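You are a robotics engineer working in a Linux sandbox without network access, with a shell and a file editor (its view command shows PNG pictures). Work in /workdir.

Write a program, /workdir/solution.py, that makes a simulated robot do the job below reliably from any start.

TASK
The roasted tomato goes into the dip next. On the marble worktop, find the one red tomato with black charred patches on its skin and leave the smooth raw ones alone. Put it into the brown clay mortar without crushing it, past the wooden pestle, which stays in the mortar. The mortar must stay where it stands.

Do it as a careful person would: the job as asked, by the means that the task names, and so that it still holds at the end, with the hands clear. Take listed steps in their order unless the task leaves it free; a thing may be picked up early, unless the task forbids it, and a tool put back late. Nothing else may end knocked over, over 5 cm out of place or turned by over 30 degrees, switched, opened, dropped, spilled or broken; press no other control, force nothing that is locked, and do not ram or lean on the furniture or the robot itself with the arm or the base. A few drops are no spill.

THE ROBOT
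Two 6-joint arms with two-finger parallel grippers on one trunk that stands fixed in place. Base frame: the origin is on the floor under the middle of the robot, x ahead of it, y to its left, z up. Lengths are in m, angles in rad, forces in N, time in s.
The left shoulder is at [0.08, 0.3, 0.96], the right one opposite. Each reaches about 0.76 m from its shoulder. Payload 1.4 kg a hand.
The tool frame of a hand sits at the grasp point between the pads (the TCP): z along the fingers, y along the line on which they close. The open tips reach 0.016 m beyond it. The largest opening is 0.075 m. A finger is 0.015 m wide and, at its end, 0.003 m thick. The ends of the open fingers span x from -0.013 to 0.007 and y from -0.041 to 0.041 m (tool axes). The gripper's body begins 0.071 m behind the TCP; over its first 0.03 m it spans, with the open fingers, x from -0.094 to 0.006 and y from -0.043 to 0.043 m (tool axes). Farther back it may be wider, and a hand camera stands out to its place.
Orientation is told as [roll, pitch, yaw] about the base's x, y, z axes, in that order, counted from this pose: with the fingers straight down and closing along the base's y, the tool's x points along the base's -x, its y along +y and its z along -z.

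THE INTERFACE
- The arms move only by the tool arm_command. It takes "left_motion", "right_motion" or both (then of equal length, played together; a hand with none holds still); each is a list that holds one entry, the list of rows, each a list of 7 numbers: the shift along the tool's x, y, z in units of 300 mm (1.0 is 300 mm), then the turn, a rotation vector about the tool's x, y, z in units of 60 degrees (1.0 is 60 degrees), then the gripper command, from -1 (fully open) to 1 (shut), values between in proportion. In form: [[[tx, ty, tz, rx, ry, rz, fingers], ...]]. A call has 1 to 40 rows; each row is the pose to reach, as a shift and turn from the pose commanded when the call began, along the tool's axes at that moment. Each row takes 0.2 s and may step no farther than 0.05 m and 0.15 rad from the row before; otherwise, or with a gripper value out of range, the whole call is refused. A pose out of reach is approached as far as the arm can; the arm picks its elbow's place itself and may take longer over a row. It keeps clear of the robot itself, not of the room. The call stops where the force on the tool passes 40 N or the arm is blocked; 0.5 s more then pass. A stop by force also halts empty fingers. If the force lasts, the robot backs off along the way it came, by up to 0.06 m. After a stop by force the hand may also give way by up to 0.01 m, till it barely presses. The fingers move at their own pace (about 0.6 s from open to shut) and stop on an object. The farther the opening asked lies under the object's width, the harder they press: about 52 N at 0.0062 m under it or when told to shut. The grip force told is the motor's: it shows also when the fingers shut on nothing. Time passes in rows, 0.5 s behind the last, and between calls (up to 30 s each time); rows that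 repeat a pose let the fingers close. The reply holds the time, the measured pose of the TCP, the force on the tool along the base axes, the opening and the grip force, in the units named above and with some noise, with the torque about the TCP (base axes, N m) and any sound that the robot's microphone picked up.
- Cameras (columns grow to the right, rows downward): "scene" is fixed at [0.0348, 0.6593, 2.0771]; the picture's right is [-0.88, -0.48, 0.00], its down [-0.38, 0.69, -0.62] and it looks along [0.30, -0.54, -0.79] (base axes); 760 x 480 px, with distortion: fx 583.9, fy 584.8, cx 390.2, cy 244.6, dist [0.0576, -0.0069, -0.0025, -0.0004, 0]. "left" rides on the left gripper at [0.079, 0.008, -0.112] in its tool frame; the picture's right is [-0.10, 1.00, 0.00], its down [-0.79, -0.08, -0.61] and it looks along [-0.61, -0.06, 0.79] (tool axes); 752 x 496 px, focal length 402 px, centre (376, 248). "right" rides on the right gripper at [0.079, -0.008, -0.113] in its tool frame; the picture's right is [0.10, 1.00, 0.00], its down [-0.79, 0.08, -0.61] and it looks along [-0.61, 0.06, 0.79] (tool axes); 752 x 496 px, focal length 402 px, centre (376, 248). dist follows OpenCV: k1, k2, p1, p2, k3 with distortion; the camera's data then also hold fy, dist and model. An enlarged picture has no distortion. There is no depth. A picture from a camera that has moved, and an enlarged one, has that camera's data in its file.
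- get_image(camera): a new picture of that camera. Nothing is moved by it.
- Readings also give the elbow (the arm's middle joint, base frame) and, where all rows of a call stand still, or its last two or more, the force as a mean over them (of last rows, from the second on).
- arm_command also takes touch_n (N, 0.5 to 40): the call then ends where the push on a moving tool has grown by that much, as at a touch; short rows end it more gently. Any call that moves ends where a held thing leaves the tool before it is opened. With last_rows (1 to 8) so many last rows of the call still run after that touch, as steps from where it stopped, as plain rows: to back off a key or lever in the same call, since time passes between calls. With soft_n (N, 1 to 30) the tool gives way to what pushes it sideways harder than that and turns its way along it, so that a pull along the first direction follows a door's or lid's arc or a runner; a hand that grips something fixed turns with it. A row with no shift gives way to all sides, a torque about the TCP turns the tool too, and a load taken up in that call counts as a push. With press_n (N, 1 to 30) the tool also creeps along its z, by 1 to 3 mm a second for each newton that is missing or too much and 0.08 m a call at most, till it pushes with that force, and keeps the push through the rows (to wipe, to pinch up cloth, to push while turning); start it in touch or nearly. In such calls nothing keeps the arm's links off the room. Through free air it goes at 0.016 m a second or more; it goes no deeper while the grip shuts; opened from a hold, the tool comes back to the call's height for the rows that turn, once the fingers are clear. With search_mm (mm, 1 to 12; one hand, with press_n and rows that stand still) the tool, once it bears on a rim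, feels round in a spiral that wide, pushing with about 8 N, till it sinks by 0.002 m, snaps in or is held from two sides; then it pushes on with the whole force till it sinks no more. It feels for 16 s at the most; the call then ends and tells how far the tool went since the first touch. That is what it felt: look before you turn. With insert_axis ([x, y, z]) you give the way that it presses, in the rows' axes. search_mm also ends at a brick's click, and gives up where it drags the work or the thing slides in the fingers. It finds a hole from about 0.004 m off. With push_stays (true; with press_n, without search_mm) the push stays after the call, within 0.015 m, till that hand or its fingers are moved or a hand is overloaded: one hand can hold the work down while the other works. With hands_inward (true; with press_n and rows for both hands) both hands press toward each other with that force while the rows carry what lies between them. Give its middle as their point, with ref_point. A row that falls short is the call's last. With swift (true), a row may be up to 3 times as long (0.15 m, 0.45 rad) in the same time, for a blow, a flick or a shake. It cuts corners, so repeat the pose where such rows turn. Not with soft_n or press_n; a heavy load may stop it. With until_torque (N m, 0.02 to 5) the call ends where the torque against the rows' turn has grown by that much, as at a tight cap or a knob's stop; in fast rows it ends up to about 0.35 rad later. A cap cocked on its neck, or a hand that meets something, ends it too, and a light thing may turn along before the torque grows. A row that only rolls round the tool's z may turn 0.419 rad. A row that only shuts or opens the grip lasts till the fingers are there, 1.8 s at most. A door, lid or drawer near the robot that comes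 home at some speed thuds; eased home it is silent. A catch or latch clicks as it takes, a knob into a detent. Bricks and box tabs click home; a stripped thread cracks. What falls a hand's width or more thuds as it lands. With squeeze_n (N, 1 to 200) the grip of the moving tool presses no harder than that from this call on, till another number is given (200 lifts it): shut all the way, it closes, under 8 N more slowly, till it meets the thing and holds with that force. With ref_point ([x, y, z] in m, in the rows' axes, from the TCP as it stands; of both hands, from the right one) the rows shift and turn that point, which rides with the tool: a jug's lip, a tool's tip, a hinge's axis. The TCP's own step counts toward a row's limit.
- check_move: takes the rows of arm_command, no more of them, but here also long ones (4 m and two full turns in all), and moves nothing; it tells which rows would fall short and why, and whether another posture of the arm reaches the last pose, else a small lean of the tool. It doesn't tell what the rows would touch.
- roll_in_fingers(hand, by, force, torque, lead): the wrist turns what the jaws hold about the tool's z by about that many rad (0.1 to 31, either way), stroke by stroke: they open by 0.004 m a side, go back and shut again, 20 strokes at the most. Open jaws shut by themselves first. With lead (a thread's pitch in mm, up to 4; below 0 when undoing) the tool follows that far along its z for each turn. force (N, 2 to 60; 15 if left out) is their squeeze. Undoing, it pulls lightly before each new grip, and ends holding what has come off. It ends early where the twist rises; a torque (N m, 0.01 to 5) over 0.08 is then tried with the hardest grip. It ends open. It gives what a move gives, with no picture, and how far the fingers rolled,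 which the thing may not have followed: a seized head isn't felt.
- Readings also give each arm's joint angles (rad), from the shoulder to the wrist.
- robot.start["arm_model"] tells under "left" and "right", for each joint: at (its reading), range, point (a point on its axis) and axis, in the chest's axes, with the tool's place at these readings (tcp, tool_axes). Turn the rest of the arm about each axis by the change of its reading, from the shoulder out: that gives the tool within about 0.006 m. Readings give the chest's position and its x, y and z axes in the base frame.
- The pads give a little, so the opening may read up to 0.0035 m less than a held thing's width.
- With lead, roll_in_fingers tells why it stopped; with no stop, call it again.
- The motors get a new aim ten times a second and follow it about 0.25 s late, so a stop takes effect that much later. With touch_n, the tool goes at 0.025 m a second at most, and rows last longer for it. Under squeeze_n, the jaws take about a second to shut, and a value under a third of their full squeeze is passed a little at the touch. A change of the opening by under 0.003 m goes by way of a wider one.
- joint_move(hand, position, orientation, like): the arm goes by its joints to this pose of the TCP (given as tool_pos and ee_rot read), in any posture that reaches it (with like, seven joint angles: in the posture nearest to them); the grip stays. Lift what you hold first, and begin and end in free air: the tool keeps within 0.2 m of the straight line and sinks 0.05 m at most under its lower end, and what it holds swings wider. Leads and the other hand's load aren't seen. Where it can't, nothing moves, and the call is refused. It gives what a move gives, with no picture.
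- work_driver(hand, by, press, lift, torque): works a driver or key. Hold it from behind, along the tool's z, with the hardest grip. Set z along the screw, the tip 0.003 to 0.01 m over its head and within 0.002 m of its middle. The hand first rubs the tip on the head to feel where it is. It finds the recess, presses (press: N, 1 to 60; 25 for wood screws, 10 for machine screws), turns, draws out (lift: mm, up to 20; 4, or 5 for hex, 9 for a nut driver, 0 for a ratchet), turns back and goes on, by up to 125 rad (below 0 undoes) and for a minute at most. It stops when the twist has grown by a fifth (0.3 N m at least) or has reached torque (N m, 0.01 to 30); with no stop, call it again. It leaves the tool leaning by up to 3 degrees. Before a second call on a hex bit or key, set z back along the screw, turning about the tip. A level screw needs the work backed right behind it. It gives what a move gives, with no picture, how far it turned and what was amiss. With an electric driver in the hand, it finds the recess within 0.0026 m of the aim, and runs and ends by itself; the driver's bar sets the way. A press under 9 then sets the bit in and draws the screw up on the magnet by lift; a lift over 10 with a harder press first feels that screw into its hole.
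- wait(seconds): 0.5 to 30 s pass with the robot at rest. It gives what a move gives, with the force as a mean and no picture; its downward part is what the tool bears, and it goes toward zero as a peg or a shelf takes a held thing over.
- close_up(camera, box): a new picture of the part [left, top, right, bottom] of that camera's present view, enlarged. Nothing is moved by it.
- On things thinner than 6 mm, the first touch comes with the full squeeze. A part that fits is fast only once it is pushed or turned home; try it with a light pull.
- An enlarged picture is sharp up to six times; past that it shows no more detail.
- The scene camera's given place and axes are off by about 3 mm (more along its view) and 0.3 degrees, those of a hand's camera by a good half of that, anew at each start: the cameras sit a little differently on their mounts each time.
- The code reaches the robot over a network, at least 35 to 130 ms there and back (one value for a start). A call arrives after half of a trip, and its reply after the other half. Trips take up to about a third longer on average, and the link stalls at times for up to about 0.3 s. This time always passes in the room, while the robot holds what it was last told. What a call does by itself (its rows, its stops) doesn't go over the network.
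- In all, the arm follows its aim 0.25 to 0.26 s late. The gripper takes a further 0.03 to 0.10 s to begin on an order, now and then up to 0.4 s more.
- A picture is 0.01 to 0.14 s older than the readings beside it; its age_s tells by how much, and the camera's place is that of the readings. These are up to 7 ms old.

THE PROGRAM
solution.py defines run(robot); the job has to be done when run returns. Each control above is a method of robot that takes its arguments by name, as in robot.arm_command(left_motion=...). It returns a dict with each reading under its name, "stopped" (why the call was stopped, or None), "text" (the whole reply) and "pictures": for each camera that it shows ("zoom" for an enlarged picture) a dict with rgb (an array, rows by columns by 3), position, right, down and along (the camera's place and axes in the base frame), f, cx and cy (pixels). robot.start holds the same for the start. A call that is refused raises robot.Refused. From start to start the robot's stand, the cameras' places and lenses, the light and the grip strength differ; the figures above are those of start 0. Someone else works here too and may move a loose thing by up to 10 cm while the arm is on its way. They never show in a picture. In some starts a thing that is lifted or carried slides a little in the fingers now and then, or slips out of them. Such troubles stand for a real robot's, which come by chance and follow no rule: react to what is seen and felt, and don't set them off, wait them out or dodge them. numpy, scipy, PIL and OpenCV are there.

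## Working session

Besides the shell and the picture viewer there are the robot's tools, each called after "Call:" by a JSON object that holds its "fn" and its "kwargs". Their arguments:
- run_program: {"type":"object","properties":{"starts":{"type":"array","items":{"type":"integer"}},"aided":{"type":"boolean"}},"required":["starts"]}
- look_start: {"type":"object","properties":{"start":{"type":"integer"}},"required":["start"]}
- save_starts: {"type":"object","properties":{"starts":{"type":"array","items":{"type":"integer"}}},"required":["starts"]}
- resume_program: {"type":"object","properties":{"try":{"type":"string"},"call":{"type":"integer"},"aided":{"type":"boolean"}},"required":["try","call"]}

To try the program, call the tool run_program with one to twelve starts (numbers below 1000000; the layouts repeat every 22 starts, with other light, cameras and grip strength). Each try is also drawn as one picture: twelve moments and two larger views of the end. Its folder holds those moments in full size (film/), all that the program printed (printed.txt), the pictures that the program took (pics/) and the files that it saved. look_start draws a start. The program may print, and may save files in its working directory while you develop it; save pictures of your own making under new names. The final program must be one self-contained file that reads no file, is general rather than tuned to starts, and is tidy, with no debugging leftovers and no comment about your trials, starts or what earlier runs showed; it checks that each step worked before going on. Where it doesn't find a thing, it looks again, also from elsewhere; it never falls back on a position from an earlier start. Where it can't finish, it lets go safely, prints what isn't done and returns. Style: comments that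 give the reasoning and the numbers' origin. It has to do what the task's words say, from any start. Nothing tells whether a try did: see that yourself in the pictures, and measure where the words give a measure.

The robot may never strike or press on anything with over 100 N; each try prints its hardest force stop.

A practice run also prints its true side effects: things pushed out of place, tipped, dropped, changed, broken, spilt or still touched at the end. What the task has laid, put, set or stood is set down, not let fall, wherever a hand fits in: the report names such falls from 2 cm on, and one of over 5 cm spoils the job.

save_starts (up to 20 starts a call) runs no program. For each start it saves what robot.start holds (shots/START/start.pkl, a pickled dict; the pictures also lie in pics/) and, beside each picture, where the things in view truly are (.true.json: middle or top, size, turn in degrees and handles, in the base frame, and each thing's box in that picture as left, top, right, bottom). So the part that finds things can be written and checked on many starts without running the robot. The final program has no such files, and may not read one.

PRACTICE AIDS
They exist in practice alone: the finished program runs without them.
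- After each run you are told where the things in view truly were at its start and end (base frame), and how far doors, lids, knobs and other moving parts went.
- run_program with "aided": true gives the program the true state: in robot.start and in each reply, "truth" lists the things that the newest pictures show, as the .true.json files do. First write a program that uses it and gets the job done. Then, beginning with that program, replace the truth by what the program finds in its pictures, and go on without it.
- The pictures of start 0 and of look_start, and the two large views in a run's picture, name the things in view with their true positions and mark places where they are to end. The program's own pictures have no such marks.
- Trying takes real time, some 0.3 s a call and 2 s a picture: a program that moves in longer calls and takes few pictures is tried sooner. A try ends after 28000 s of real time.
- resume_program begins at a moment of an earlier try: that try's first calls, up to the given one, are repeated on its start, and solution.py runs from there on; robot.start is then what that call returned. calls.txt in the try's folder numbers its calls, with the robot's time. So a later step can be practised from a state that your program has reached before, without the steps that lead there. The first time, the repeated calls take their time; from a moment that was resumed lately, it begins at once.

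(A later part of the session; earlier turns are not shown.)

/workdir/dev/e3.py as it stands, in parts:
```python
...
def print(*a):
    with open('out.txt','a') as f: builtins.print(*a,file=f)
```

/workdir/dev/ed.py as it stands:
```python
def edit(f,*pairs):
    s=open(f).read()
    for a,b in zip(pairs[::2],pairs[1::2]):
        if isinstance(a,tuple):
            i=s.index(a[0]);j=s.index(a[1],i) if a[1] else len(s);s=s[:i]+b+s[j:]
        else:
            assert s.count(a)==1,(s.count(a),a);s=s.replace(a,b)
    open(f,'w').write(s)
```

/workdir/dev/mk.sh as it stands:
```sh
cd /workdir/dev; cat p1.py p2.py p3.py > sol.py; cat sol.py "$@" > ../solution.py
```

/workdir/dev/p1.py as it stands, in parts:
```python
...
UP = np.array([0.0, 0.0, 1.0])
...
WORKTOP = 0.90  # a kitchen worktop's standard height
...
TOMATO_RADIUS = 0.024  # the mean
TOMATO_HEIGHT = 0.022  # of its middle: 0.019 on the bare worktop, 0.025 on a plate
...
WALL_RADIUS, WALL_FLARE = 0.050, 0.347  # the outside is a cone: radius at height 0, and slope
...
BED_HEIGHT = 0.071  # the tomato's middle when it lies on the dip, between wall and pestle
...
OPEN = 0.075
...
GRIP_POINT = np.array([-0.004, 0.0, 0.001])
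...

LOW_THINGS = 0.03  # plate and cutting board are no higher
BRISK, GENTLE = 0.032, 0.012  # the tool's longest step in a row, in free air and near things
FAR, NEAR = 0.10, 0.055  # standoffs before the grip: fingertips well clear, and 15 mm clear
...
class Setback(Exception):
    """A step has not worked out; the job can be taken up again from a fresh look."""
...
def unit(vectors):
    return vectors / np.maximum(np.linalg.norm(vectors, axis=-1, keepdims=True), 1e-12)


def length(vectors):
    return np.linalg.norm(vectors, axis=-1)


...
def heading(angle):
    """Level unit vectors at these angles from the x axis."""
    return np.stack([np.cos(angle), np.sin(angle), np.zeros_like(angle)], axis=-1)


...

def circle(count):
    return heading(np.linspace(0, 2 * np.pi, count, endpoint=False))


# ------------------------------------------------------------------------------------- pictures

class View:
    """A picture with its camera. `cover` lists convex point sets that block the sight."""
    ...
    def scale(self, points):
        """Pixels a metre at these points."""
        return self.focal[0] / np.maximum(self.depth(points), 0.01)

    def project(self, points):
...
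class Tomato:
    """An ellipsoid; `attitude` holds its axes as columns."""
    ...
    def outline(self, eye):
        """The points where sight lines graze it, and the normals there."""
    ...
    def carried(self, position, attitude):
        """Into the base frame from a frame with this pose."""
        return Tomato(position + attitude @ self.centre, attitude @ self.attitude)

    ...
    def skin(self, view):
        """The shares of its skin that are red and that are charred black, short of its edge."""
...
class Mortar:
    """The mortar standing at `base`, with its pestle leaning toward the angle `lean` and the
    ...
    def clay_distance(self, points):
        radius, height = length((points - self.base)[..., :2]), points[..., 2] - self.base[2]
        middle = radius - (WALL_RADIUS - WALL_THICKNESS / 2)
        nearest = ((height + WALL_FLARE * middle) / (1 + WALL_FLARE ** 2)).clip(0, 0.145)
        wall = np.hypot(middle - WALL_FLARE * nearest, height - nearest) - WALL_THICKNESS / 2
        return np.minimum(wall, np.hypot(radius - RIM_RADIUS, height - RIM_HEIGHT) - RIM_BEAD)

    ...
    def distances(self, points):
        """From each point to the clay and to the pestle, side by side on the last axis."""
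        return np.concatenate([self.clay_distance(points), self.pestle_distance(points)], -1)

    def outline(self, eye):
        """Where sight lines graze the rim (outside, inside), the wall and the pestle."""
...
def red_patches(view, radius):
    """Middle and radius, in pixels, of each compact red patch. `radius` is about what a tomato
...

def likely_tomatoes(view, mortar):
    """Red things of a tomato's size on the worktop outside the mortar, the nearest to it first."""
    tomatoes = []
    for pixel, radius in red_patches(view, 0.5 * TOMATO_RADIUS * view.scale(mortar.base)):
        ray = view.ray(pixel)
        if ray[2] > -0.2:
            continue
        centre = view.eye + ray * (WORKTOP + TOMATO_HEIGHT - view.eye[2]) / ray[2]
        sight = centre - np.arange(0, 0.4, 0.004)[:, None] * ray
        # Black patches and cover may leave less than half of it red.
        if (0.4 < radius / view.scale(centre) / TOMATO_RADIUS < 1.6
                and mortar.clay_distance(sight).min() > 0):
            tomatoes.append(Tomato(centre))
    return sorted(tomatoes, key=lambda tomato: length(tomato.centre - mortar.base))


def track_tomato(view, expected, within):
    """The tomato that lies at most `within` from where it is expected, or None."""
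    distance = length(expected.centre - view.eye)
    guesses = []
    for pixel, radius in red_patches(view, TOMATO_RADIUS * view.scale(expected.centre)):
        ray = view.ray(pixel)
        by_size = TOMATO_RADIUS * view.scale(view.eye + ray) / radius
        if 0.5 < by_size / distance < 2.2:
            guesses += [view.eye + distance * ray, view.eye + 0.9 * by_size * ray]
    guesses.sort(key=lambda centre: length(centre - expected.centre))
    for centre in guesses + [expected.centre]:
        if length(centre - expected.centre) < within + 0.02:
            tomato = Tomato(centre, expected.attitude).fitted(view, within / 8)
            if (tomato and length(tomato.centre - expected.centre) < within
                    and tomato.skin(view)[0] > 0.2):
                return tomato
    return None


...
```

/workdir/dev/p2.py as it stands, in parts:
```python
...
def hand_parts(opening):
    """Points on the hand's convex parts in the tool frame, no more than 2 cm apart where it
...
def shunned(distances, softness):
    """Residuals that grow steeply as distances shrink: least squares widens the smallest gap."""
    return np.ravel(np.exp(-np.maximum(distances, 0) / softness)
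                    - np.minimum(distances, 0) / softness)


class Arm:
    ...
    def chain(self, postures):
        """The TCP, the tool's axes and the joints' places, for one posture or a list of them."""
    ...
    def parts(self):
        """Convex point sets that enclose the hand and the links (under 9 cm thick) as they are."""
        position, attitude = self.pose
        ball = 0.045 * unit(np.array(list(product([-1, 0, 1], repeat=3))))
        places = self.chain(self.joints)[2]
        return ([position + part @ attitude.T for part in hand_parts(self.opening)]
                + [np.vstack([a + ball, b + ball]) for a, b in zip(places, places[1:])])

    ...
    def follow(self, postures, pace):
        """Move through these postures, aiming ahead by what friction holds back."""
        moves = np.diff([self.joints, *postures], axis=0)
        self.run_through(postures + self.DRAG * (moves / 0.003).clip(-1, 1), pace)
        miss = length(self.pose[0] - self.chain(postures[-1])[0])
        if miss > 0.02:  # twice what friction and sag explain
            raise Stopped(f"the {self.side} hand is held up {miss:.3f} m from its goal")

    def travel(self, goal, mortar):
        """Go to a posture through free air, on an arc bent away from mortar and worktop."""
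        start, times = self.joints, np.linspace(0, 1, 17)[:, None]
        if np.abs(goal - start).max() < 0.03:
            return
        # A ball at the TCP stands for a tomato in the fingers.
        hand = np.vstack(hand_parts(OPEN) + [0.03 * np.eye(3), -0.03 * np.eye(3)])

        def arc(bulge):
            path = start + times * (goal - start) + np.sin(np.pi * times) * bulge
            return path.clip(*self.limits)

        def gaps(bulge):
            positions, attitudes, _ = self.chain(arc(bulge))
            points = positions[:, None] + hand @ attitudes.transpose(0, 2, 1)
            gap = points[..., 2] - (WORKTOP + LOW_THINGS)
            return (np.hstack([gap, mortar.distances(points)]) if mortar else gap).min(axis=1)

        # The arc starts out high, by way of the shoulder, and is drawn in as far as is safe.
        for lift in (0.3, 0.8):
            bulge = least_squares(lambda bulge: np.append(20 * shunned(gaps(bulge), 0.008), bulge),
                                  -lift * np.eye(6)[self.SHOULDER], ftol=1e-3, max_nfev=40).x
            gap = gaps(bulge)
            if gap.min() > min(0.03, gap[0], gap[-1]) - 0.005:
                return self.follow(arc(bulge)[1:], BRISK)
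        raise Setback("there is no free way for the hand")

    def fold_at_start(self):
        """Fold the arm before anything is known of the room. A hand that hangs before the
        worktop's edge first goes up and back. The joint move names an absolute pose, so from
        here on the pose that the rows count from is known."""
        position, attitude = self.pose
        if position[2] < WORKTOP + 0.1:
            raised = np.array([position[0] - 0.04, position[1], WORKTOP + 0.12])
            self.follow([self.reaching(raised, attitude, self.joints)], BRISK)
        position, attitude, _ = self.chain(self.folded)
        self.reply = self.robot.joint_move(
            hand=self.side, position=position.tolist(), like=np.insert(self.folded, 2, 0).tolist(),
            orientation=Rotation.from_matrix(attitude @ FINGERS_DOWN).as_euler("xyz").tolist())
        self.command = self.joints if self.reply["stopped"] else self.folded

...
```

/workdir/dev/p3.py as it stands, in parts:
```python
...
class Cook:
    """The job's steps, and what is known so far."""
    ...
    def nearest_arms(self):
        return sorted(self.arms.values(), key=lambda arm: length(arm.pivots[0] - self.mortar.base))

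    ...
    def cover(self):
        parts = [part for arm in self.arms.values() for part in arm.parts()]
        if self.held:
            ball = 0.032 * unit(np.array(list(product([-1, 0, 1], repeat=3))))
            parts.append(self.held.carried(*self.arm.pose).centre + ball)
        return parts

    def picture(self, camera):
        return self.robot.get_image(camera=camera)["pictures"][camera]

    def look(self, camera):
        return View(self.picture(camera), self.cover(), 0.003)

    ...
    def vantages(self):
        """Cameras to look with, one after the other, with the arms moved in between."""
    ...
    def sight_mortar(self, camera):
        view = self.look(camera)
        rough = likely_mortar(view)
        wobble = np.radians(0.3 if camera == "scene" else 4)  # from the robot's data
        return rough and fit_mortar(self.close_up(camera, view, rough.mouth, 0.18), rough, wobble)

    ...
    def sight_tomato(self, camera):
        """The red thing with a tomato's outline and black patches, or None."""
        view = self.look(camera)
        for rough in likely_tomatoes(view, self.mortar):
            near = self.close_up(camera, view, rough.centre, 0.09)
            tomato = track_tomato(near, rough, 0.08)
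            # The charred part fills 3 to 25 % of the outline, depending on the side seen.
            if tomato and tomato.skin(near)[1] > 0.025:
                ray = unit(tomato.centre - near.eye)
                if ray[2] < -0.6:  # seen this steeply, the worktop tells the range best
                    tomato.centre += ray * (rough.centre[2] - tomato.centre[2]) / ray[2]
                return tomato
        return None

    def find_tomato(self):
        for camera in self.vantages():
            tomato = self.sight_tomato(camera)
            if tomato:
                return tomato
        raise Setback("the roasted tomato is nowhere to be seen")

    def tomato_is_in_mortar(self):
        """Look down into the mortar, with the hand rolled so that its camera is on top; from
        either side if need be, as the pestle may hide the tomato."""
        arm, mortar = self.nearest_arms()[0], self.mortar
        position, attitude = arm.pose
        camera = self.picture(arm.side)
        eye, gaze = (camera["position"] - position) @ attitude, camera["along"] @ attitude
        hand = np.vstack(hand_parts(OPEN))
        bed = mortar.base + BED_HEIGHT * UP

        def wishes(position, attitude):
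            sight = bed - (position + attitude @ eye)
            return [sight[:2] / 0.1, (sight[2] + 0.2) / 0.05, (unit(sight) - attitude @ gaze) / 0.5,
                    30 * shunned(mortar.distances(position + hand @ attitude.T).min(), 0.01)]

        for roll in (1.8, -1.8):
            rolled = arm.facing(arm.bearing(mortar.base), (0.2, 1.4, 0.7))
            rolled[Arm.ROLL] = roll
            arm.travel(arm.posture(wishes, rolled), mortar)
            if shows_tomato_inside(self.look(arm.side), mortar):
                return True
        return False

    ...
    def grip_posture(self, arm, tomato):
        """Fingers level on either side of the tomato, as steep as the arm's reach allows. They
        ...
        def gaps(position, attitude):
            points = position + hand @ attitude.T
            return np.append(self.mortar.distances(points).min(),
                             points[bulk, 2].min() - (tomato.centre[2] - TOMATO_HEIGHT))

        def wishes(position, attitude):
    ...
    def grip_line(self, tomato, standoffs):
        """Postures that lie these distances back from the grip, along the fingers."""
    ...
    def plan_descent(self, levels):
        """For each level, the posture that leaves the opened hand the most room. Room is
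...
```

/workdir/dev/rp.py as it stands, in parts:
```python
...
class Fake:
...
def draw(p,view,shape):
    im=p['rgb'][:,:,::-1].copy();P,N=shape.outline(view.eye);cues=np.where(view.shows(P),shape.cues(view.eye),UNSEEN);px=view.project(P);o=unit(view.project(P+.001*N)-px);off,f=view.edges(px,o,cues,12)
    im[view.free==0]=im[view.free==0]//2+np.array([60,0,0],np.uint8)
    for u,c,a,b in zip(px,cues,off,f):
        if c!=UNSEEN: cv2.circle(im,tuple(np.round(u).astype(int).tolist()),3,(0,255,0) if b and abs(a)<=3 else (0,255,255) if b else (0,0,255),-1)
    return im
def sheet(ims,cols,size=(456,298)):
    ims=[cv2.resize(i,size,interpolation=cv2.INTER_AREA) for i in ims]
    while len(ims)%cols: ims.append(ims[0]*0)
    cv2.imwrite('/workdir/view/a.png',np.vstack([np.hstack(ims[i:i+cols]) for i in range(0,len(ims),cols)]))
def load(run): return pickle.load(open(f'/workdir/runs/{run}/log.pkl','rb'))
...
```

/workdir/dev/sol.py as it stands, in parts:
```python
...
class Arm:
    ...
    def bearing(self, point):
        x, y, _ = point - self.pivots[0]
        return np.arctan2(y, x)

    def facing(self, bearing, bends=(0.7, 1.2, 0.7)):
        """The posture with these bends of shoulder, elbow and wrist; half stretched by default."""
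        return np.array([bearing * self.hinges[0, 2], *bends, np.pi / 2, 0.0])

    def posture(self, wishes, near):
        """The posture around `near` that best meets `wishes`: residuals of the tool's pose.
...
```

Call:
{"fn": "save_starts", "kwargs": {"starts": [240,241,242,243,244,245,246,247,248,249,250,251,252,253,254,255,256,257,258,259]}}

```text
shots/240: start.pkl, pics/000_scene.true.json, pics/000_right.true.json, pics/000_left.true.json
shots/241: start.pkl, pics/000_scene.true.json, pics/000_right.true.json, pics/000_left.true.json
shots/242: start.pkl, pics/000_scene.true.json, pics/000_right.true.json, pics/000_left.true.json
shots/243: start.pkl, pics/000_scene.true.json, pics/000_right.true.json, pics/000_left.true.json
shots/244: start.pkl, pics/000_scene.true.json, pics/000_right.true.json, pics/000_left.true.json
shots/245: start.pkl, pics/000_scene.true.json, pics/000_right.true.json, pics/000_left.true.json
shots/246: start.pkl, pics/000_scene.true.json, pics/000_right.true.json, pics/000_left.true.json
shots/247: start.pkl, pics/000_scene.true.json, pics/000_right.true.json, pics/000_left.true.json
shots/248: start.pkl, pics/000_scene.true.json, pics/000_right.true.json, pics/000_left.true.json
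shots/249: start.pkl, pics/000_scene.true.json, pics/000_right.true.json, pics/000_left.true.json
shots/250: start.pkl, pics/000_scene.true.json, pics/000_right.true.json, pics/000_left.true.json
shots/251: start.pkl, pics/000_scene.true.json, pics/000_right.true.json, pics/000_left.true.json
shots/252: start.pkl, pics/000_scene.true.json, pics/000_right.true.json, pics/000_left.true.json
shots/253: start.pkl, pics/000_scene.true.json, pics/000_right.true.json, pics/000_left.true.json
shots/254: start.pkl, pics/000_scene.true.json, pics/000_right.true.json, pics/000_left.true.json
shots/255: start.pkl, pics/000_scene.true.json, pics/000_right.true.json, pics/000_left.true.json
shots/256: start.pkl, pics/000_scene.true.json, pics/000_right.true.json, pics/000_left.true.json
shots/257: start.pkl, pics/000_scene.true.json, pics/000_right.true.json, pics/000_left.true.json
shots/258: start.pkl, pics/000_scene.true.json, pics/000_right.true.json, pics/000_left.true.json
shots/259: start.pkl, pics/000_scene.true.json, pics/000_right.true.json, pics/000_left.true.json
```

```bash
cd /workdir/dev; cat > t17.py <<'E'
import os;os.environ['OMP_NUM_THREADS']='1';os.environ['OPENBLAS_NUM_THREADS']='1'
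from rp import *
import json
from multiprocessing import Pool
cv2.setNumThreads(1)
class Still(Fake):
    def get_image(s,camera): return s.start
    def close_up(s,camera,box):
        p=s.start['pictures'][camera];v=View(p);l,t,r,b=box;k=min(760/(r-l),480/(b-t))
        q={x:p[x] for x in('position','right','down','along')};q.update(f=p['f']*k,cx=380+(p['cx']-(l+r)/2)*k,cy=240+(p['cy']-(t+b)/2)*k)
        X,Y=np.meshgrid(np.arange(760.),np.arange(480.));P=v.eye+np.stack([(X-q['cx'])/q['f'],(Y-q['cy'])/q['f'],X*0+1],-1)@v.axes.T
        q['rgb']=cv2.remap(np.asarray(p['rgb']),v.project(P).astype(np.float32),None,cv2.INTER_CUBIC,borderMode=cv2.BORDER_REPLICATE);s.last=q
        return {'pictures':{'zoom':q}}
def one(n):
    c=Cook(Still([(0,0,pickle.load(open(f'../shots/{n}/start.pkl','rb')))]))
    T={t['name']:np.array(t['centre']) for t in json.load(open(f'../shots/{n}/pics/000_scene.true.json'))['things'] if 'centre' in t}
    m=c.sight_mortar('scene')
    if not m: return f'{n} NOMORTAR'
    c.mortar=m;t=c.sight_tomato('scene');em=length((m.base-T['clay mortar'])[:2])*1e3;le=np.degrees(m.lean)%360
    if not t: return f'{n} NOTOMATO {"roasted tomato" in T}'
    et=length(t.centre-T['roasted tomato'])*1e3
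    return f'{n} m{em:.0f} l{le:.0f} t{et:.0f}' if em>15 or abs(le-24.6)>4 or et>18 else '.'
if __name__=='__main__':
    print(' '.join(Pool(2).map(one,sys.argv[1:] or sorted(map(int,os.listdir('../shots'))))))
E
time python t17.py
```

```text
. . . . . . . . . . . . . . . . . . . . . . . . . . . . 28 NOTOMATO True . . . . . . . . . 38 NOTOMATO True . . . . 203 m3 l18 t7 . 205 m11 l24 t2867 . . . . . . . . . . . . . . . . . . . . . . . 229 NOTOMATO True . . . . . . . . . . . . . . . . . . . . . . . . . . . . . .
real	1m30.780s
user	2m46.090s
sys	0m6.967s
```

```bash
cd /workdir/dev; cat > t18.py <<'E'
from t17 import *
ims=[]
for n in (28,38,229,205):
    c=Cook(Still([(0,0,pickle.load(open(f'../shots/{n}/start.pkl','rb')))]));c.mortar=c.sight_mortar('scene');v=c.look('scene')
    im=draw(c.picture('scene'),v,c.mortar)
    for t in likely_tomatoes(v,c.mortar):
        near=c.close_up('scene',v,t.centre,.09);tt=track_tomato(near,t,.08);print(n,t.centre*1e3,tt and np.round(tt.skin(near),3).tolist());cv2.circle(im,tuple(v.project(t.centre).astype(int).tolist()),18,(255,0,255),2)
    ims.append(im)
for run,k in (('014_start8',1),('014_start18',1)):
    L=load(run);T=open(f'../runs/{run}/out.txt').read().split('sight_mortar')[k+1].split('sight_tomato')[0];print(T)
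    ims.append(pic(L,int([l for l in T.splitlines() if 'close_up' in l][0].split()[0]))['rgb'][:,:,::-1])
sheet(ims,3)
E
python t18.py
```

```text
Traceback (most recent call last):
  File "/workdir/dev/t18.py", line 5, in <module>
    im=draw(c.picture('scene'),v,c.mortar)
  File "/workdir/dev/rp.py", line 15, in draw
    im=p['rgb'][:,:,::-1].copy();P,N=shape.outline(view.eye);cues=np.where(view.shows(P),shape.cues(view.eye),UNSEEN);px=view.project(P);o=unit(view.project(P+.001*N)-px);off,f=view.edges(px,o,cues,12)
                                                                                                                                                                                 ~~~~~~~~~~^^^^^^^^^^^^^^
TypeError: View.edges() takes 3 positional arguments but 5 were given
```

View /workdir/view/a.png

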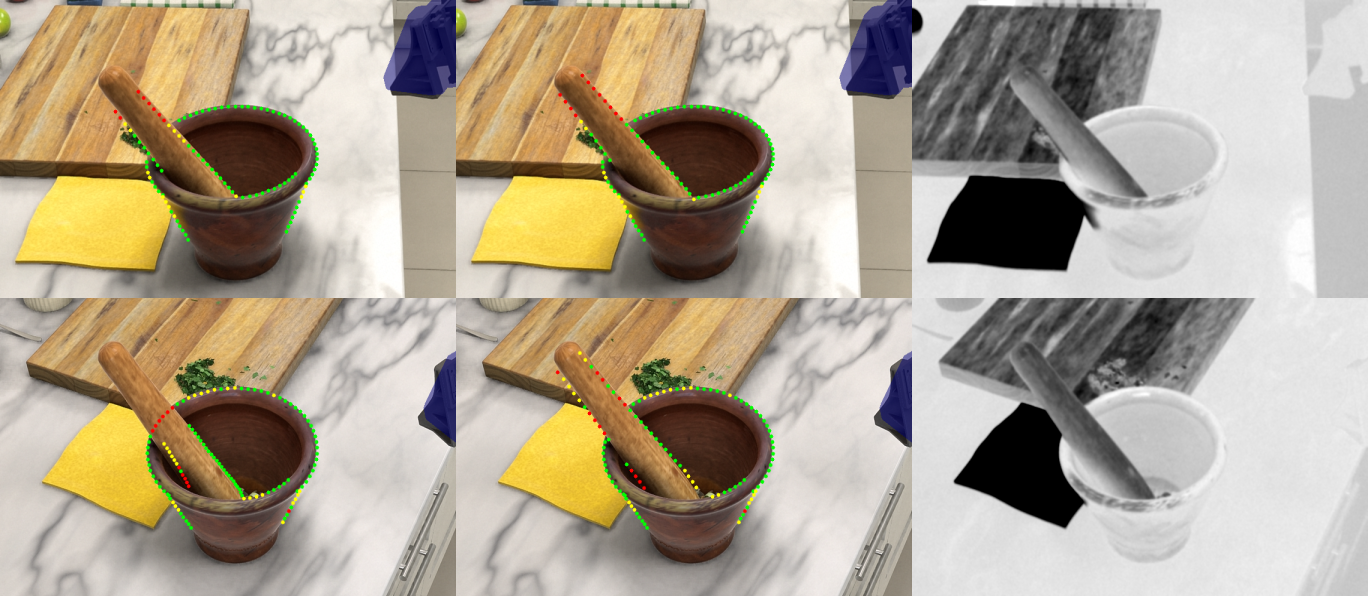

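```bash
cd /workdir/dev; sed -i 's/off,f=view.edges(px,o,cues,12)/e=view.edges(shape,12);off,f=e.offsets,e.rises>.1/' rp.py; python t18.py
```

```text
28 [542.1  61.9 922. ] [0.756, 0.022]
28 [1095.8 -915.9  922. ] [0.947, 0.0]
28 [ -206.1 -2671.5   922. ] [0.836, 0.0]
38 [496.6  56.8 922. ] [0.844, 0.009]
38 [1054.8 -939.7  922. ] [0.941, 0.0]
38 [ -264.3 -2617.7   922. ] [0.609, 0.003]
38 [  877.  -2860.2   922. ] [0.818, 0.0]
229 [546.4  63.9 922. ] [0.817, 0.023]
229 [895.4 244.7 922. ] [0.207, 0.0]
229 [891.1 305.3 922. ] [0.211, 0.0]
229 [1156.1  488.   922. ] None
205 [498.6   8.3 922. ] [0.795, 0.015]
205 [1069.1  366.   922. ] None
205 [1068.7 -988.2  922. ] [0.966, 0.0]
205 [ -250.9 -2758.4   922. ] [0.388, 0.165]
 (array([ 526.3, -194.2,  900. ]), 23, array([-2.1,  6.4,  0. ])) 0.9s
27 get_image {'camera': 'scene'}
28 close_up {'camera': 'scene', 'box': [417, 286, 525, 394]}
   # track (array([ 511.6, -193.4,  920.8]), [0.64, 0.03])
   # 
 (array([ 521.3, -200.3,  900. ]), 25, array([-4.5,  2.5,  0. ])) 1.0s
27 get_image {'camera': 'scene'}
28 close_up {'camera': 'scene', 'box': [699, 218, 760, 319]}
   # track None
29 close_up {'camera': 'scene', 'box': [700, 199, 760, 297]}
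   # track None
   # 
```

View /workdir/view/a.png

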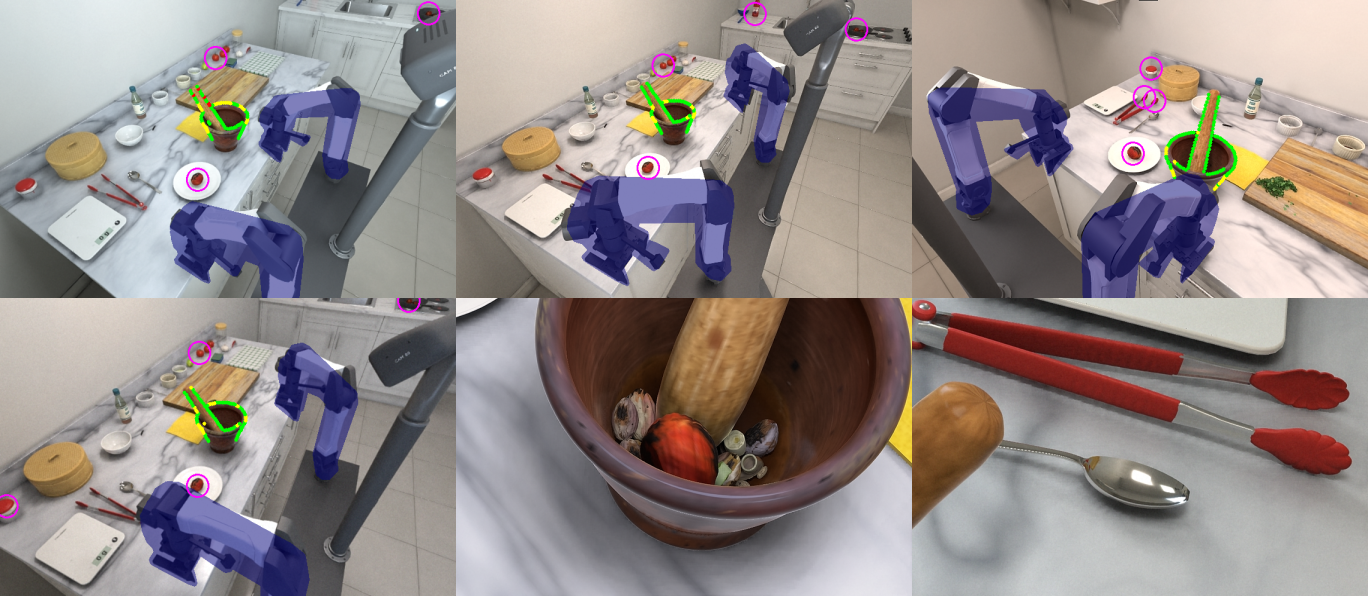

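```bash
cd /workdir/dev; grep -h -B1 'sight_tomato \[' ../runs/01*/out.txt | grep track | sed 's/.*, \([0-9.]*\)\])/\1/' | sort -n | head -8 | tr '\n' ' '; python - <<'E'
from ed import edit
edit('p1.py',
('def likely_tomatoes','def track_tomato'),'''def likely_tomatoes(view, mortar):
    """Red things of a tomato's size on the worktop round the mortar, the nearest to it first."""
    tomatoes = []
    for pixel, radius in red_patches(view, 0.5 * TOMATO_RADIUS * view.scale(mortar.base)):
        ray = view.ray(pixel)
        if ray[2] > -0.2:
            continue
        centre = view.eye + ray * (WORKTOP + TOMATO_HEIGHT - view.eye[2]) / ray[2]
        sight = centre - np.arange(0, 0.4, 0.004)[:, None] * ray
        # Black patches and cover may leave less than half of it red. What seems to lie over a
        # metre off is in another part of the kitchen.
        if (0.4 < radius / view.scale(centre) / TOMATO_RADIUS < 1.6
                and WALL_RADIUS < length(centre - mortar.base) < 1
                and mortar.clay_distance(sight).min() > 0):
            tomatoes.append(Tomato(centre))
    return sorted(tomatoes, key=lambda tomato: length(tomato.centre - mortar.base))


''',
'LOW_THINGS = 0.03','LINK_RADIUS = 0.045  # encloses the arm\'s links in the scene pictures\nLOW_THINGS = 0.03')
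edit('p2.py',
'''the links (under 9 cm thick) as they are''','''the links as they are''',
'''        ball = 0.045 * unit(np.array(list(product([-1, 0, 1], repeat=3))))
        places''','''        places''',
'''[np.vstack([a + ball, b + ball]) for a, b in zip(places, places[1:])])''',
'''[np.vstack([end + ball(LINK_RADIUS) for end in link])
                   for link in zip(places, places[1:])])

    def clearances(self, postures, mortar):
        """For each posture, the least gap from hand and forearm to the things on the worktop.
        A ball at the TCP stands for a tomato in the fingers."""
        positions, attitudes, places = self.chain(postures)
        hand = np.vstack(hand_parts(OPEN) + [ball(0.03)])
        points = positions[:, None] + hand @ attitudes.transpose(0, 2, 1)
        gaps = [points[..., 2] - (WORKTOP + LOW_THINGS)]
        if mortar:
            forearm = np.linspace(places[self.ELBOW], places[self.ELBOW + 1], 10, axis=1)
            gaps += [mortar.distances(points), mortar.distances(forearm) - LINK_RADIUS]
        return np.hstack(gaps).min(axis=1)''',
('    def travel(','    def fold_at_start'),'''    def travel(self, goal, mortar):
        """Go to a posture through free air, on an arc bent away from mortar and worktop."""
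        start = self.joints
        if np.abs(goal - start).max() < 0.03:
            return

        def arc(bulges, count):
            """Postures along the arc, closest together at its ends, where things are near."""
            times = np.sin(np.linspace(0, np.pi / 2, count))[:, None] ** 2
            waves = np.sin(np.pi * times * [1, 2]) / [1, 2]
            path = start + times * (goal - start) + waves @ bulges.reshape(2, 6)
            return path.clip(*self.limits)

        def wishes(bulges):
            return np.append(15 * shunned(self.clearances(arc(bulges, 33), mortar), 0.008), bulges)

        # The arc starts out high, by way of the shoulder, and is drawn in as far as is safe.
        for lift in (0.3, 0.8, 1.5):
            bulges = least_squares(wishes, -lift * np.eye(12)[self.SHOULDER],
                                   ftol=0.01, max_nfev=30).x
            # The camera's thin stalk can hook the rim between two of the search's postures, so
            # the result is checked every few mm. The gap has to widen away from either end.
            path = arc(bulges, 400)
            gaps, places = self.clearances(path, mortar), self.chain(path)[0]
            due = np.minimum(*(gaps[end] + 0.1 * length(places - places[end]) for end in (0, -1)))
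            if (gaps > np.minimum(due - 0.003, 0.02)).all():
                return self.follow(arc(bulges, 33)[1:], BRISK)
        raise Setback("there is no free way for the hand")

''')
edit('p1.py','''def circle(count):
    return heading(np.linspace(0, 2 * np.pi, count, endpoint=False))
''','''def circle(count):
    return heading(np.linspace(0, 2 * np.pi, count, endpoint=False))


def ball(radius):
    return radius * unit(np.array(list(product([-1, 0, 1], repeat=3))))
''')
edit('p3.py','''            ball = 0.032 * unit(np.array(list(product([-1, 0, 1], repeat=3))))
            parts.append(self.held.carried(*self.arm.pose).centre + ball)
''','''            parts.append(self.held.carried(*self.arm.pose).centre + ball(0.032))
''',
'''            points = position + hand @ attitude.T
            return np.append(self.mortar.distances(points).min(),
''','''            points = position + hand @ attitude.T
            way_in = points - np.linspace(0, FAR, 11)[:, None, None] * attitude[:, 2]
            return np.append(self.mortar.distances(way_in).min(),
''')
E
sh mk.sh dbg.py; cat > t19.py <<'E'
import os;os.environ['OMP_NUM_THREADS']='1';os.environ['OPENBLAS_NUM_THREADS']='1'
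from rp import *
import time
r=Fake([(0,0,pickle.load(open(f'../shots/0/start.pkl','rb')))]);c=Cook(r)
mx=float(sys.argv[1]);c.mortar=M=Mortar(np.r_[mx,-.2,.9],np.radians(24.6));out=[];T=[];G=[]
def tr(a,s,g):
    a.reply=dict(a.reply);a.reply[a.side+'_joint angles']=np.insert(s,2,0);a.follow=lambda p,pace:G.append((a.clearances(p,M).min(),a.chain(p)[0][:,2].max()));t=time.process_time()
    try: a.travel(g,M);return '+'
    except Setback: return 'x'
    finally: T.append(time.process_time()-t)
R=c.arms['right'];R.reply=dict(R.reply,right_grip_width=.05);c.held=Tomato(GRIP_POINT);top=c.plan_descent(c.LEVELS)[0]
far=c.grip_line(Tomato(np.r_[mx-.02,.06,.925]),[FAR])[0];print(tr(R,R.folded,far),tr(R,far,top),np.round(T,2).tolist(),(np.array(G)*1e3).round().tolist())
ys=np.arange(.12,-.21,-.04)
for x in np.arange(.64,.39,-.04):
    row=[]
    for y in ys:
        t=Tomato(np.r_[x,y,.922]);s='   o'
        if np.hypot(x-mx,y+.2)>.1:
            s='   -'
            for a in c.arms.values():
                c.arm=a
                try: far=c.grip_line(t,[FAR])[0]
                except Setback: continue
                s=a.side[0]+tr(a,a.folded,far)+tr(a,far,a.folded)+(tr(a,far,top) if a is R else ' ');break
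        row.append(s)
    out.append('%.2f '%x+' '.join(row))
print('     '+' '.join('%4d'%round(y*100) for y in ys));print('\n'.join(out));print(np.mean(T),max(T))
E
(python t19.py .52 > after.txt & python t19.py .57 > after2.txt; wait); cat after.txt after2.txt
```

```text
0.03 0.03 0.03 0.03 0.03 0.06 0.06 0.06 + + [0.16, 0.23] [[47.0, 1180.0], [54.0, 1146.0]]
       12    8    4    0   -4   -8  -12  -16  -20
0.64 l++  r+++ r+++ r+++ r+++ l++     -    -    -
0.60 r+++ r+++ r+++ r+++ r+++ l++     -    o    o
0.56 r+++ r+++ r+++ r+++ r+++ l++     o    o    o
0.52 r+++ r+++ r+++ r+++ r+++ r+++    o    o    o
0.48 r+++ r+++ r+++ r+++ r+++ r+++    o    o    o
0.44 r+++ r+++ r+++ r+++ r+++ r+++ r+++    o    o
0.40 r+++ r+++ r+++ r+++ r+++ r+++ r+++ r+++ r+++
0.17007753306617648 0.3669283179999998
+ + [0.16, 0.14] [[44.0, 1172.0], [45.0, 1146.0]]
       12    8    4    0   -4   -8  -12  -16  -20
0.64 l++  r+++ r+++ r+++ r+++ l++     -    o    o
0.60 r+++ r+++ r+++ r+++ r+++ l++     o    o    o
0.56 r+++ r+++ r+++ r+++ r+++ r+++    o    o    o
0.52 r+++ r+++ r+++ r+++ r+++ r+++    o    o    o
0.48 r+++ r+++ r+++ r+++ r+++ r+++ r+++    o    o
0.44 r+++ r+++ r+++ r+++ r+++ r+++ r+++ r+++ r+++
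0.40 r+++ r+++ r+++ r+++ r+++ r+++ r+++ r+++ r+++
0.15069934615068487 0.2782511719999974
```

```bash
cd /workdir/dev; sed -n '/plan_descent/,$p' ../runs/014_start21/out.txt | grep -v 'get_image\|close_up' | head -36 | cut -c1-130; echo;  sed -n '/plan_descent/,$p' ../runs/014_start19/out.txt | grep -v 'get_image\|close_up' | sed -n '5,34p' | cut -c1-130
```

```text
   # plan_descent ('now', array([-51.3, 217.7,  97.3]), array([ 53.8, 133.9, 106.6, 163.5]), 'next', array([-23.6, -14.9, 220. ]),
20 arm_command right 8 t 29.6 [ 474.7  -75.6 1136.1] [ -2. -41.  39.] F [5. 3. 4.] 0.0484 
21 arm_command right 2 t 31.3 [ 480.9 -107.  1142.1] [ -3. -40.  36.] F [-3. -1. -4.] 0.0749 
22 arm_command right 7 t 37.8 [ 479.8 -107.5 1144.4] [ -3. -40.  36.] F [-1. -0. -1.] 0.0 
23 arm_command right 20 t 42.4 [ 287.9 -411.6 1084.9] [ -0. -71. -26.] F [2. 2. 3.] 0.0749 
   # sight_mortar (array([ 520.4, -197.6,  900. ]), 25, array([-3.1,  7.4,  0. ])) 1.0s
   # track (array([837.8, 253. , 928.5]), [0.34, 0.0])
   # track None
   # sight_tomato None 1.1s
30 arm_command right 20 t 50.0 [ 522.4 -140.  1127.5] [ 47.   8. -83.] F [-1. -1. -2.] 0.0749 
32 arm_command right 40 t 58.9 [ 560.8 -233.4 1120.5] [-48.   9. 110.] F [-5. -1. -2.] 0.0749 
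33 arm_command right 2 t 59.9 [ 561.6 -233.8 1120.1] [-48.  10. 111.] F [-6.  0. -2.] 0.0749 
   # tomato_is_in_mortar False 0.3s
   # track (array([838. , 253.1, 928.7]), [0.34, 0.0])
   # track None
   # sight_tomato None 0.8s
38 arm_command right 27 t 67.3 [ 288.1 -411.1 1085.2] [ -1. -71. -25.] F [-0. -1.  3.] 0.0749 
   # track (array([840.7, 251. , 930.1]), [0.37, 0.0])
   # track None
   # sight_tomato None 0.9s
42 arm_command right 18 t 72.8 [ 234.1 -120.9 1129.4] [  0. -28.  46.] F [-2. -4. -6.] 0.0749 
   # track (array([529.5, -99.9, 913.9]), [0.86, 0.09])
   # sight_tomato [529.5 -99.9 913.9] 0.4s
45 arm_command right 18 t 77.9 [ 289.  -410.5 1084.2] [ -0. -71. -26.] F [1. 0. 3.] 0.0749 
   # sight_mortar (array([ 520.4, -197.6,  900. ]), 25, array([-3.2,  7.4,  0. ])) 0.9s
   # track (array([838. , 252.9, 928.6]), [0.34, 0.0])
   # track None
   # sight_tomato None 0.8s
52 arm_command right 20 t 85.3 [ 522.8 -141.9 1124.8] [ 46.   8. -83.] F [-6. -2. -4.] 0.0749 
54 arm_command right 40 t 94.2 [ 560.8 -233.8 1121.9] [-48.   9. 110.] F [-1. -1.  1.] 0.0749 
55 arm_command right 2 t 95.2 [ 561.6 -233.4 1121.4] [-48.  10. 111.] F [ 0. -0.  1.] 0.0749 
   # tomato_is_in_mortar False 0.3s
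   # track (array([840.7, 251. , 930.1]), [0.37, 0.0])
   # track None
   # sight_tomato None 1.2s
60 arm_command right 27 t 103.0 [ 287.6 -411.  1085. ] [ -1. -71. -25.] F [2. 1. 2.] 0.0749 

22 arm_command right 19 t 37.9 [ 287.2 -411.  1084.5] [  0. -71. -26.] F [ 0. -1.  4.] 0.075 
   # sight_mortar (array([ 517.5, -207.1,  900. ]), 24, array([-4.7,  3.3,  0. ])) 1.0s
   # track (array([836.2, 231.9, 930.2]), [0.54, 0.0])
   # track None
   # sight_tomato None 1.0s
29 arm_command right 20 t 44.8 [ 527.4 -145.8 1122.2] [ 46.   8. -84.] F [-5. -2. -4.] 0.075 
31 arm_command right 40 t 53.6 [ 562.1 -242.1 1124.3] [-49.   8. 108.] F [-1.  0.  0.] 0.075 
32 arm_command right 3 t 54.7 [ 563. -242. 1120.] [-47.  10. 110.] F [-3. -0. -1.] 0.075 
   # tomato_is_in_mortar False 0.4s
   # track (array([836.5, 231.7, 930.3]), [0.54, 0.0])
   # track None
   # sight_tomato None 1.0s
37 arm_command right 27 t 62.0 [ 288.4 -410.7 1084.8] [ -0. -71. -25.] F [1. 1. 2.] 0.075 
   # track (array([836.2, 231.9, 930.1]), [0.54, 0.0])
   # track None
   # sight_tomato None 1.1s
41 arm_command right 18 t 67.4 [ 233.7 -121.2 1129.7] [  0. -28.  46.] F [-1. -3. -7.] 0.075 
   # track (array([405.5, -46.9, 924.2]), [0.58, 0.27])
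   # sight_tomato [407.6 -45.6 922. ] 0.2s
44 arm_command right 10 t 70.4 [ 368.5  -73.3 1012.1] [  0. -26.  36.] F [-1.  2.  1.] 0.075 
   # track (array([413.2, -54.9, 919.2]), [0.56, 0.3])
46 arm_command right 7 t 72.6 [390.2 -71.9 969.4] [ -0. -26.  36.] F [0. 0. 2.] 0.075 
   # track (array([412.8, -56.4, 919.4]), [0.59, 0.3])
48 arm_command right 6 t 74.5 [404.4 -61.6 932. ] [ -0. -26.  36.] F [-1. -0.  1.] 0.075 
   # track (array([413.5, -57.1, 918.5]), [0.63, 0.31])
50 arm_command right 2 t 75.9 [409.  -59.7 920.1] [  0. -27.  35.] F [-3. -2.  2.] 0.0749 
   # track (array([410.9, -58.4, 919.4]), [0.68, 0.29])
52 arm_command right 7 t 79.4 [408.8 -59.3 919.9] [  0. -27.  35.] F [-1.  0.  2.] 0.0538 
   # track (array([412.3, -57.8, 918.7]), [0.68, 0.29])
   # check_hold [-2.7 -0.8  2.8] 0.3s
```

```bash
cd /workdir/dev; cat > t20.py <<'E'
from rp import *
r=Fake([(0,0,pickle.load(open(f'../shots/0/start.pkl','rb')))]);c=Cook(r);arm=c.arm
position, attitude = arm.pose;camera=r.start['pictures']['right']
eye, gaze = (camera["position"] - position) @ attitude, camera["along"] @ attitude
hand = np.vstack(hand_parts(OPEN));rng=np.random.default_rng(0)
for k in range(9):
    mortar=Mortar(np.r_[[(.52,-.2),(.57,-.2),(.52,-.25)][k%3]+rng.normal(0,.005,2),.9],np.radians(25),np.r_[rng.normal(0,.004,2),0]);bed = mortar.base + BED_HEIGHT * UP;o=[]
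    for var in (0,1):
        def wishes(position, attitude):
            sight = bed - (position + attitude @ eye);d=mortar.distances(position + hand @ attitude.T)
            return [sight[:2] / 0.1, (sight[2] + 0.2) / 0.05, (unit(sight) - attitude @ gaze) / 0.5, 30 * shunned(d.min(), 0.01) if var==0 else 15*shunned(d,.01)]
        rolled = arm.facing(arm.bearing(mortar.base), (0.2, 1.4, 0.7) if var==0 else (0.1,1.3,.7));rolled[5]=1.8
        q=arm.posture(wishes,rolled);p,R,_=arm.chain(q);s=bed-(p+R@eye)
        o+=[s*1e3,round(np.degrees(np.arccos(unit(s)@R@gaze))),(arm.clearances(np.array([rolled,q]),mortar)*1e3).round()]
    print(*o)
E
python t20.py
```

```text
[  93.6 -120.2 -242.2] 28 [ 9. 37.] [  18.4  -55.8 -238.2] 26 [62. 30.]
[  84.1  -67.6 -224. ] 35 [33. 38.] [  29.5  -59.4 -237.3] 27 [100.  31.]
[  85.1 -135.1 -245.4] 29 [-2. 40.] [  10.1  -59.8 -238. ] 24 [50. 28.]
[  90.9 -115.8 -246.4] 26 [ 3. 40.] [  17.5  -55.8 -238.6] 25 [58. 30.]
[  87.8  -68.9 -226.1] 33 [33. 41.] [  29.1  -59.8 -237.4] 27 [101.  31.]
[  58.5  -78.1 -227.4] 30 [ 3. 31.] [  12.3  -59.  -238. ] 25 [55. 29.]
[  65.4  -71.9 -227.5] 31 [16. 31.] [  19.4  -56.4 -238.2] 26 [70. 29.]
[  80.9  -66.8 -223.5] 35 [33. 38.] [  30.5  -60.4 -237.7] 27 [106.  31.]
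[  57.   -74.5 -233.2] 28 [ 0. 31.] [  11.5  -59.3 -237.9] 25 [51. 29.]
```

```bash
cd /workdir/dev; python - <<'E'
from ed import edit
edit('p3.py',
'30 * shunned(mortar.distances(position + hand @ attitude.T).min(), 0.01)]','20 * shunned(mortar.distances(position + hand @ attitude.T), 0.01)]',
'(0.2, 1.4, 0.7))\n','(0.1, 1.3, 0.7))  # well above the rim\n',
'''            # The charred part fills 3 to 25 % of the outline, depending on the side seen.
            if tomato and tomato.skin(near)[1] > 0.025:''','''            # From any side the charred part fills at least twice this share of the outline.
            if tomato and tomato.skin(near)[1] > 0.015:''',
('    def find_tomato(self)','    def tomato_is_in_mortar'),'''    def find_tomato(self):
        """A glimpse past the mortar may place it badly, so look on until a hand can get at it."""
        for camera in self.vantages():
            tomato = self.sight_tomato(camera)
            if tomato and any(self.grip_posture(arm, tomato) is not None
                              for arm in self.nearest_arms()):
                return tomato
        raise Setback("the roasted tomato is not to be seen where a hand can get at it")

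''')
E
sh mk.sh dbg.py; python t17.py 28 38 229 205 203 0 1
```

```text
. 38 NOTOMATO True . . 203 m3 l18 t7 . .
```

Call:
{"fn": "resume_program", "kwargs": {"try": "014_start18", "call": 24}}

```text
start 18: the program ran to its end; ended at 220 s after 101 calls; force stops 0; side effects: roasted tomato was dropped, not set down; roasted tomato was let fall 22 cm into its place; picture: runs/018_start18/film.png
truly, at the start (base frame, m): roasted tomato middle [0.5, 0.059, 0.925], turned -90.0 degrees; clay mortar middle [0.52, -0.2, 0.981], turned -90.0 degrees; side plate middle [0.5, 0.06, 0.91], turned -90.0 degrees; kitchen scale tare button middle [0.634, 0.36, 0.919], slid to -0.0 (shut 0.0, open 0.002); spring onion slice middle [0.478, -0.198, 0.95], turned -135.0 degrees; roasted shallot piece middle [0.473, -0.182, 0.953], turned -108.0 degrees; spring onion slice middle [0.486, -0.186, 0.948], turned -168.0 degrees; roasted garlic clove middle [0.482, -0.185, 0.937], turned -59.0 degrees; roasted garlic clove middle [0.494, -0.19, 0.939], turned -131.0 degrees; roasted shallot piece middle [0.485, -0.167, 0.951], turned 48.0 degrees; top drawer middle [0.547, -0.4, 0.779], slid to 0.0 (shut 0.0, open 0.475); roasted shallot piece middle [0.498, -0.168, 0.944], turned 56.0 degrees; tongs middle [0.736, 0.285, 0.915], turned 2.0 degrees; kitchen scale middle [0.72, 0.415, 0.909], turned -90.0 degrees
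truly, at the end (base frame, m): roasted tomato middle [0.573, -0.04, 0.92], turned -109.0 degrees; clay mortar middle [0.52, -0.2, 0.981], turned -90.0 degrees; spring onion slice middle [0.478, -0.198, 0.95], turned -135.0 degrees; roasted shallot piece middle [0.473, -0.182, 0.953], turned -108.0 degrees; spring onion slice middle [0.486, -0.186, 0.948], turned -168.0 degrees; roasted garlic clove middle [0.482, -0.185, 0.937], turned -59.0 degrees; roasted garlic clove middle [0.494, -0.19, 0.939], turned -132.0 degrees; roasted shallot piece middle [0.485, -0.167, 0.951], turned 47.0 degrees; roasted shallot piece middle [0.498, -0.168, 0.944], turned 56.0 degrees; kitchen scale tare button middle [0.634, 0.36, 0.919], slid to -0.0 (shut 0.0, open 0.002); wooden pestle middle [0.579, -0.173, 1.058], turned -168.0 degrees; side plate middle [0.491, 0.048, 0.91], turned -74.0 degrees
truly, parts that move: kitchen scale tare button slides from 0 (shut) to 2 (open) mm: -0 at the start, -0 to -0 on the way, -0 at the end; top drawer slides from 0 (shut) to 475 (open) mm: 0 at the start, 0 to 0 on the way, 0 at the end
Setback: the hand cannot get to the tomato's place
Setback: a pose was out of reach
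Setback: a pose was out of reach
Setback: the right hand is held up 0.025 m from its goal
Setback: a pose was out of reach
Setback: a pose was out of reach
Not done: the roasted tomato has not been seen lying in the mortar.
```

Call:
{"fn": "resume_program", "kwargs": {"try": "014_start21", "call": 23}}

```text
start 21: the program ran to its end; ended at 188 s after 133 calls; force stops 0; side effects: roasted tomato was dropped, not set down; roasted tomato was let fall 22 cm into its place; picture: runs/019_start21/film.png
truly, at the start (base frame, m): roasted tomato middle [0.5, 0.059, 0.925], turned -90.0 degrees; clay mortar middle [0.52, -0.2, 0.981], turned -90.0 degrees; side plate middle [0.5, 0.06, 0.91], turned -90.0 degrees; kitchen scale tare button middle [0.634, 0.36, 0.919], slid to -0.0 (shut 0.0, open 0.002); roasted shallot piece middle [0.546, -0.226, 0.935], turned -5.0 degrees; top drawer middle [0.547, -0.4, 0.779], slid to 0.0 (shut 0.0, open 0.475); roasted shallot piece middle [0.498, -0.168, 0.944], turned 56.0 degrees; tongs middle [0.736, 0.285, 0.915], turned 2.0 degrees; kitchen scale middle [0.72, 0.415, 0.909], turned -90.0 degrees; spoon middle [0.69, 0.175, 0.909], turned -2.0 degrees; wooden pestle middle [0.579, -0.173, 1.058], turned -168.0 degrees
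truly, at the end (base frame, m): clay mortar middle [0.52, -0.2, 0.981], turned -90.0 degrees; roasted shallot piece middle [0.498, -0.168, 0.944], turned 56.0 degrees; roasted shallot piece middle [0.546, -0.226, 0.935], turned -5.0 degrees; kitchen scale tare button middle [0.634, 0.36, 0.919], slid to -0.0 (shut 0.0, open 0.002); wooden pestle middle [0.579, -0.173, 1.058], turned -168.0 degrees; top drawer middle [0.547, -0.4, 0.779], slid to 0.0 (shut 0.0, open 0.475); side plate middle [0.5, 0.06, 0.91], turned -90.0 degrees
truly, parts that move: kitchen scale tare button slides from 0 (shut) to 2 (open) mm: -0 at the start, -0 to -0 on the way, -0 at the end; top drawer slides from 0 (shut) to 475 (open) mm: 0 at the start, 0 to 0 on the way, 0 at the end
Setback: the hand cannot get to the tomato's place
Setback: the hand cannot get to the tomato's place
Setback: the roasted tomato is not to be seen where a hand can get at it
Setback: the hand cannot get to the tomato's place
Setback: the roasted tomato is not to be seen where a hand can get at it
Setback: the roasted tomato is not to be seen where a hand can get at it
Not done: the roasted tomato has not been seen lying in the mortar.
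```

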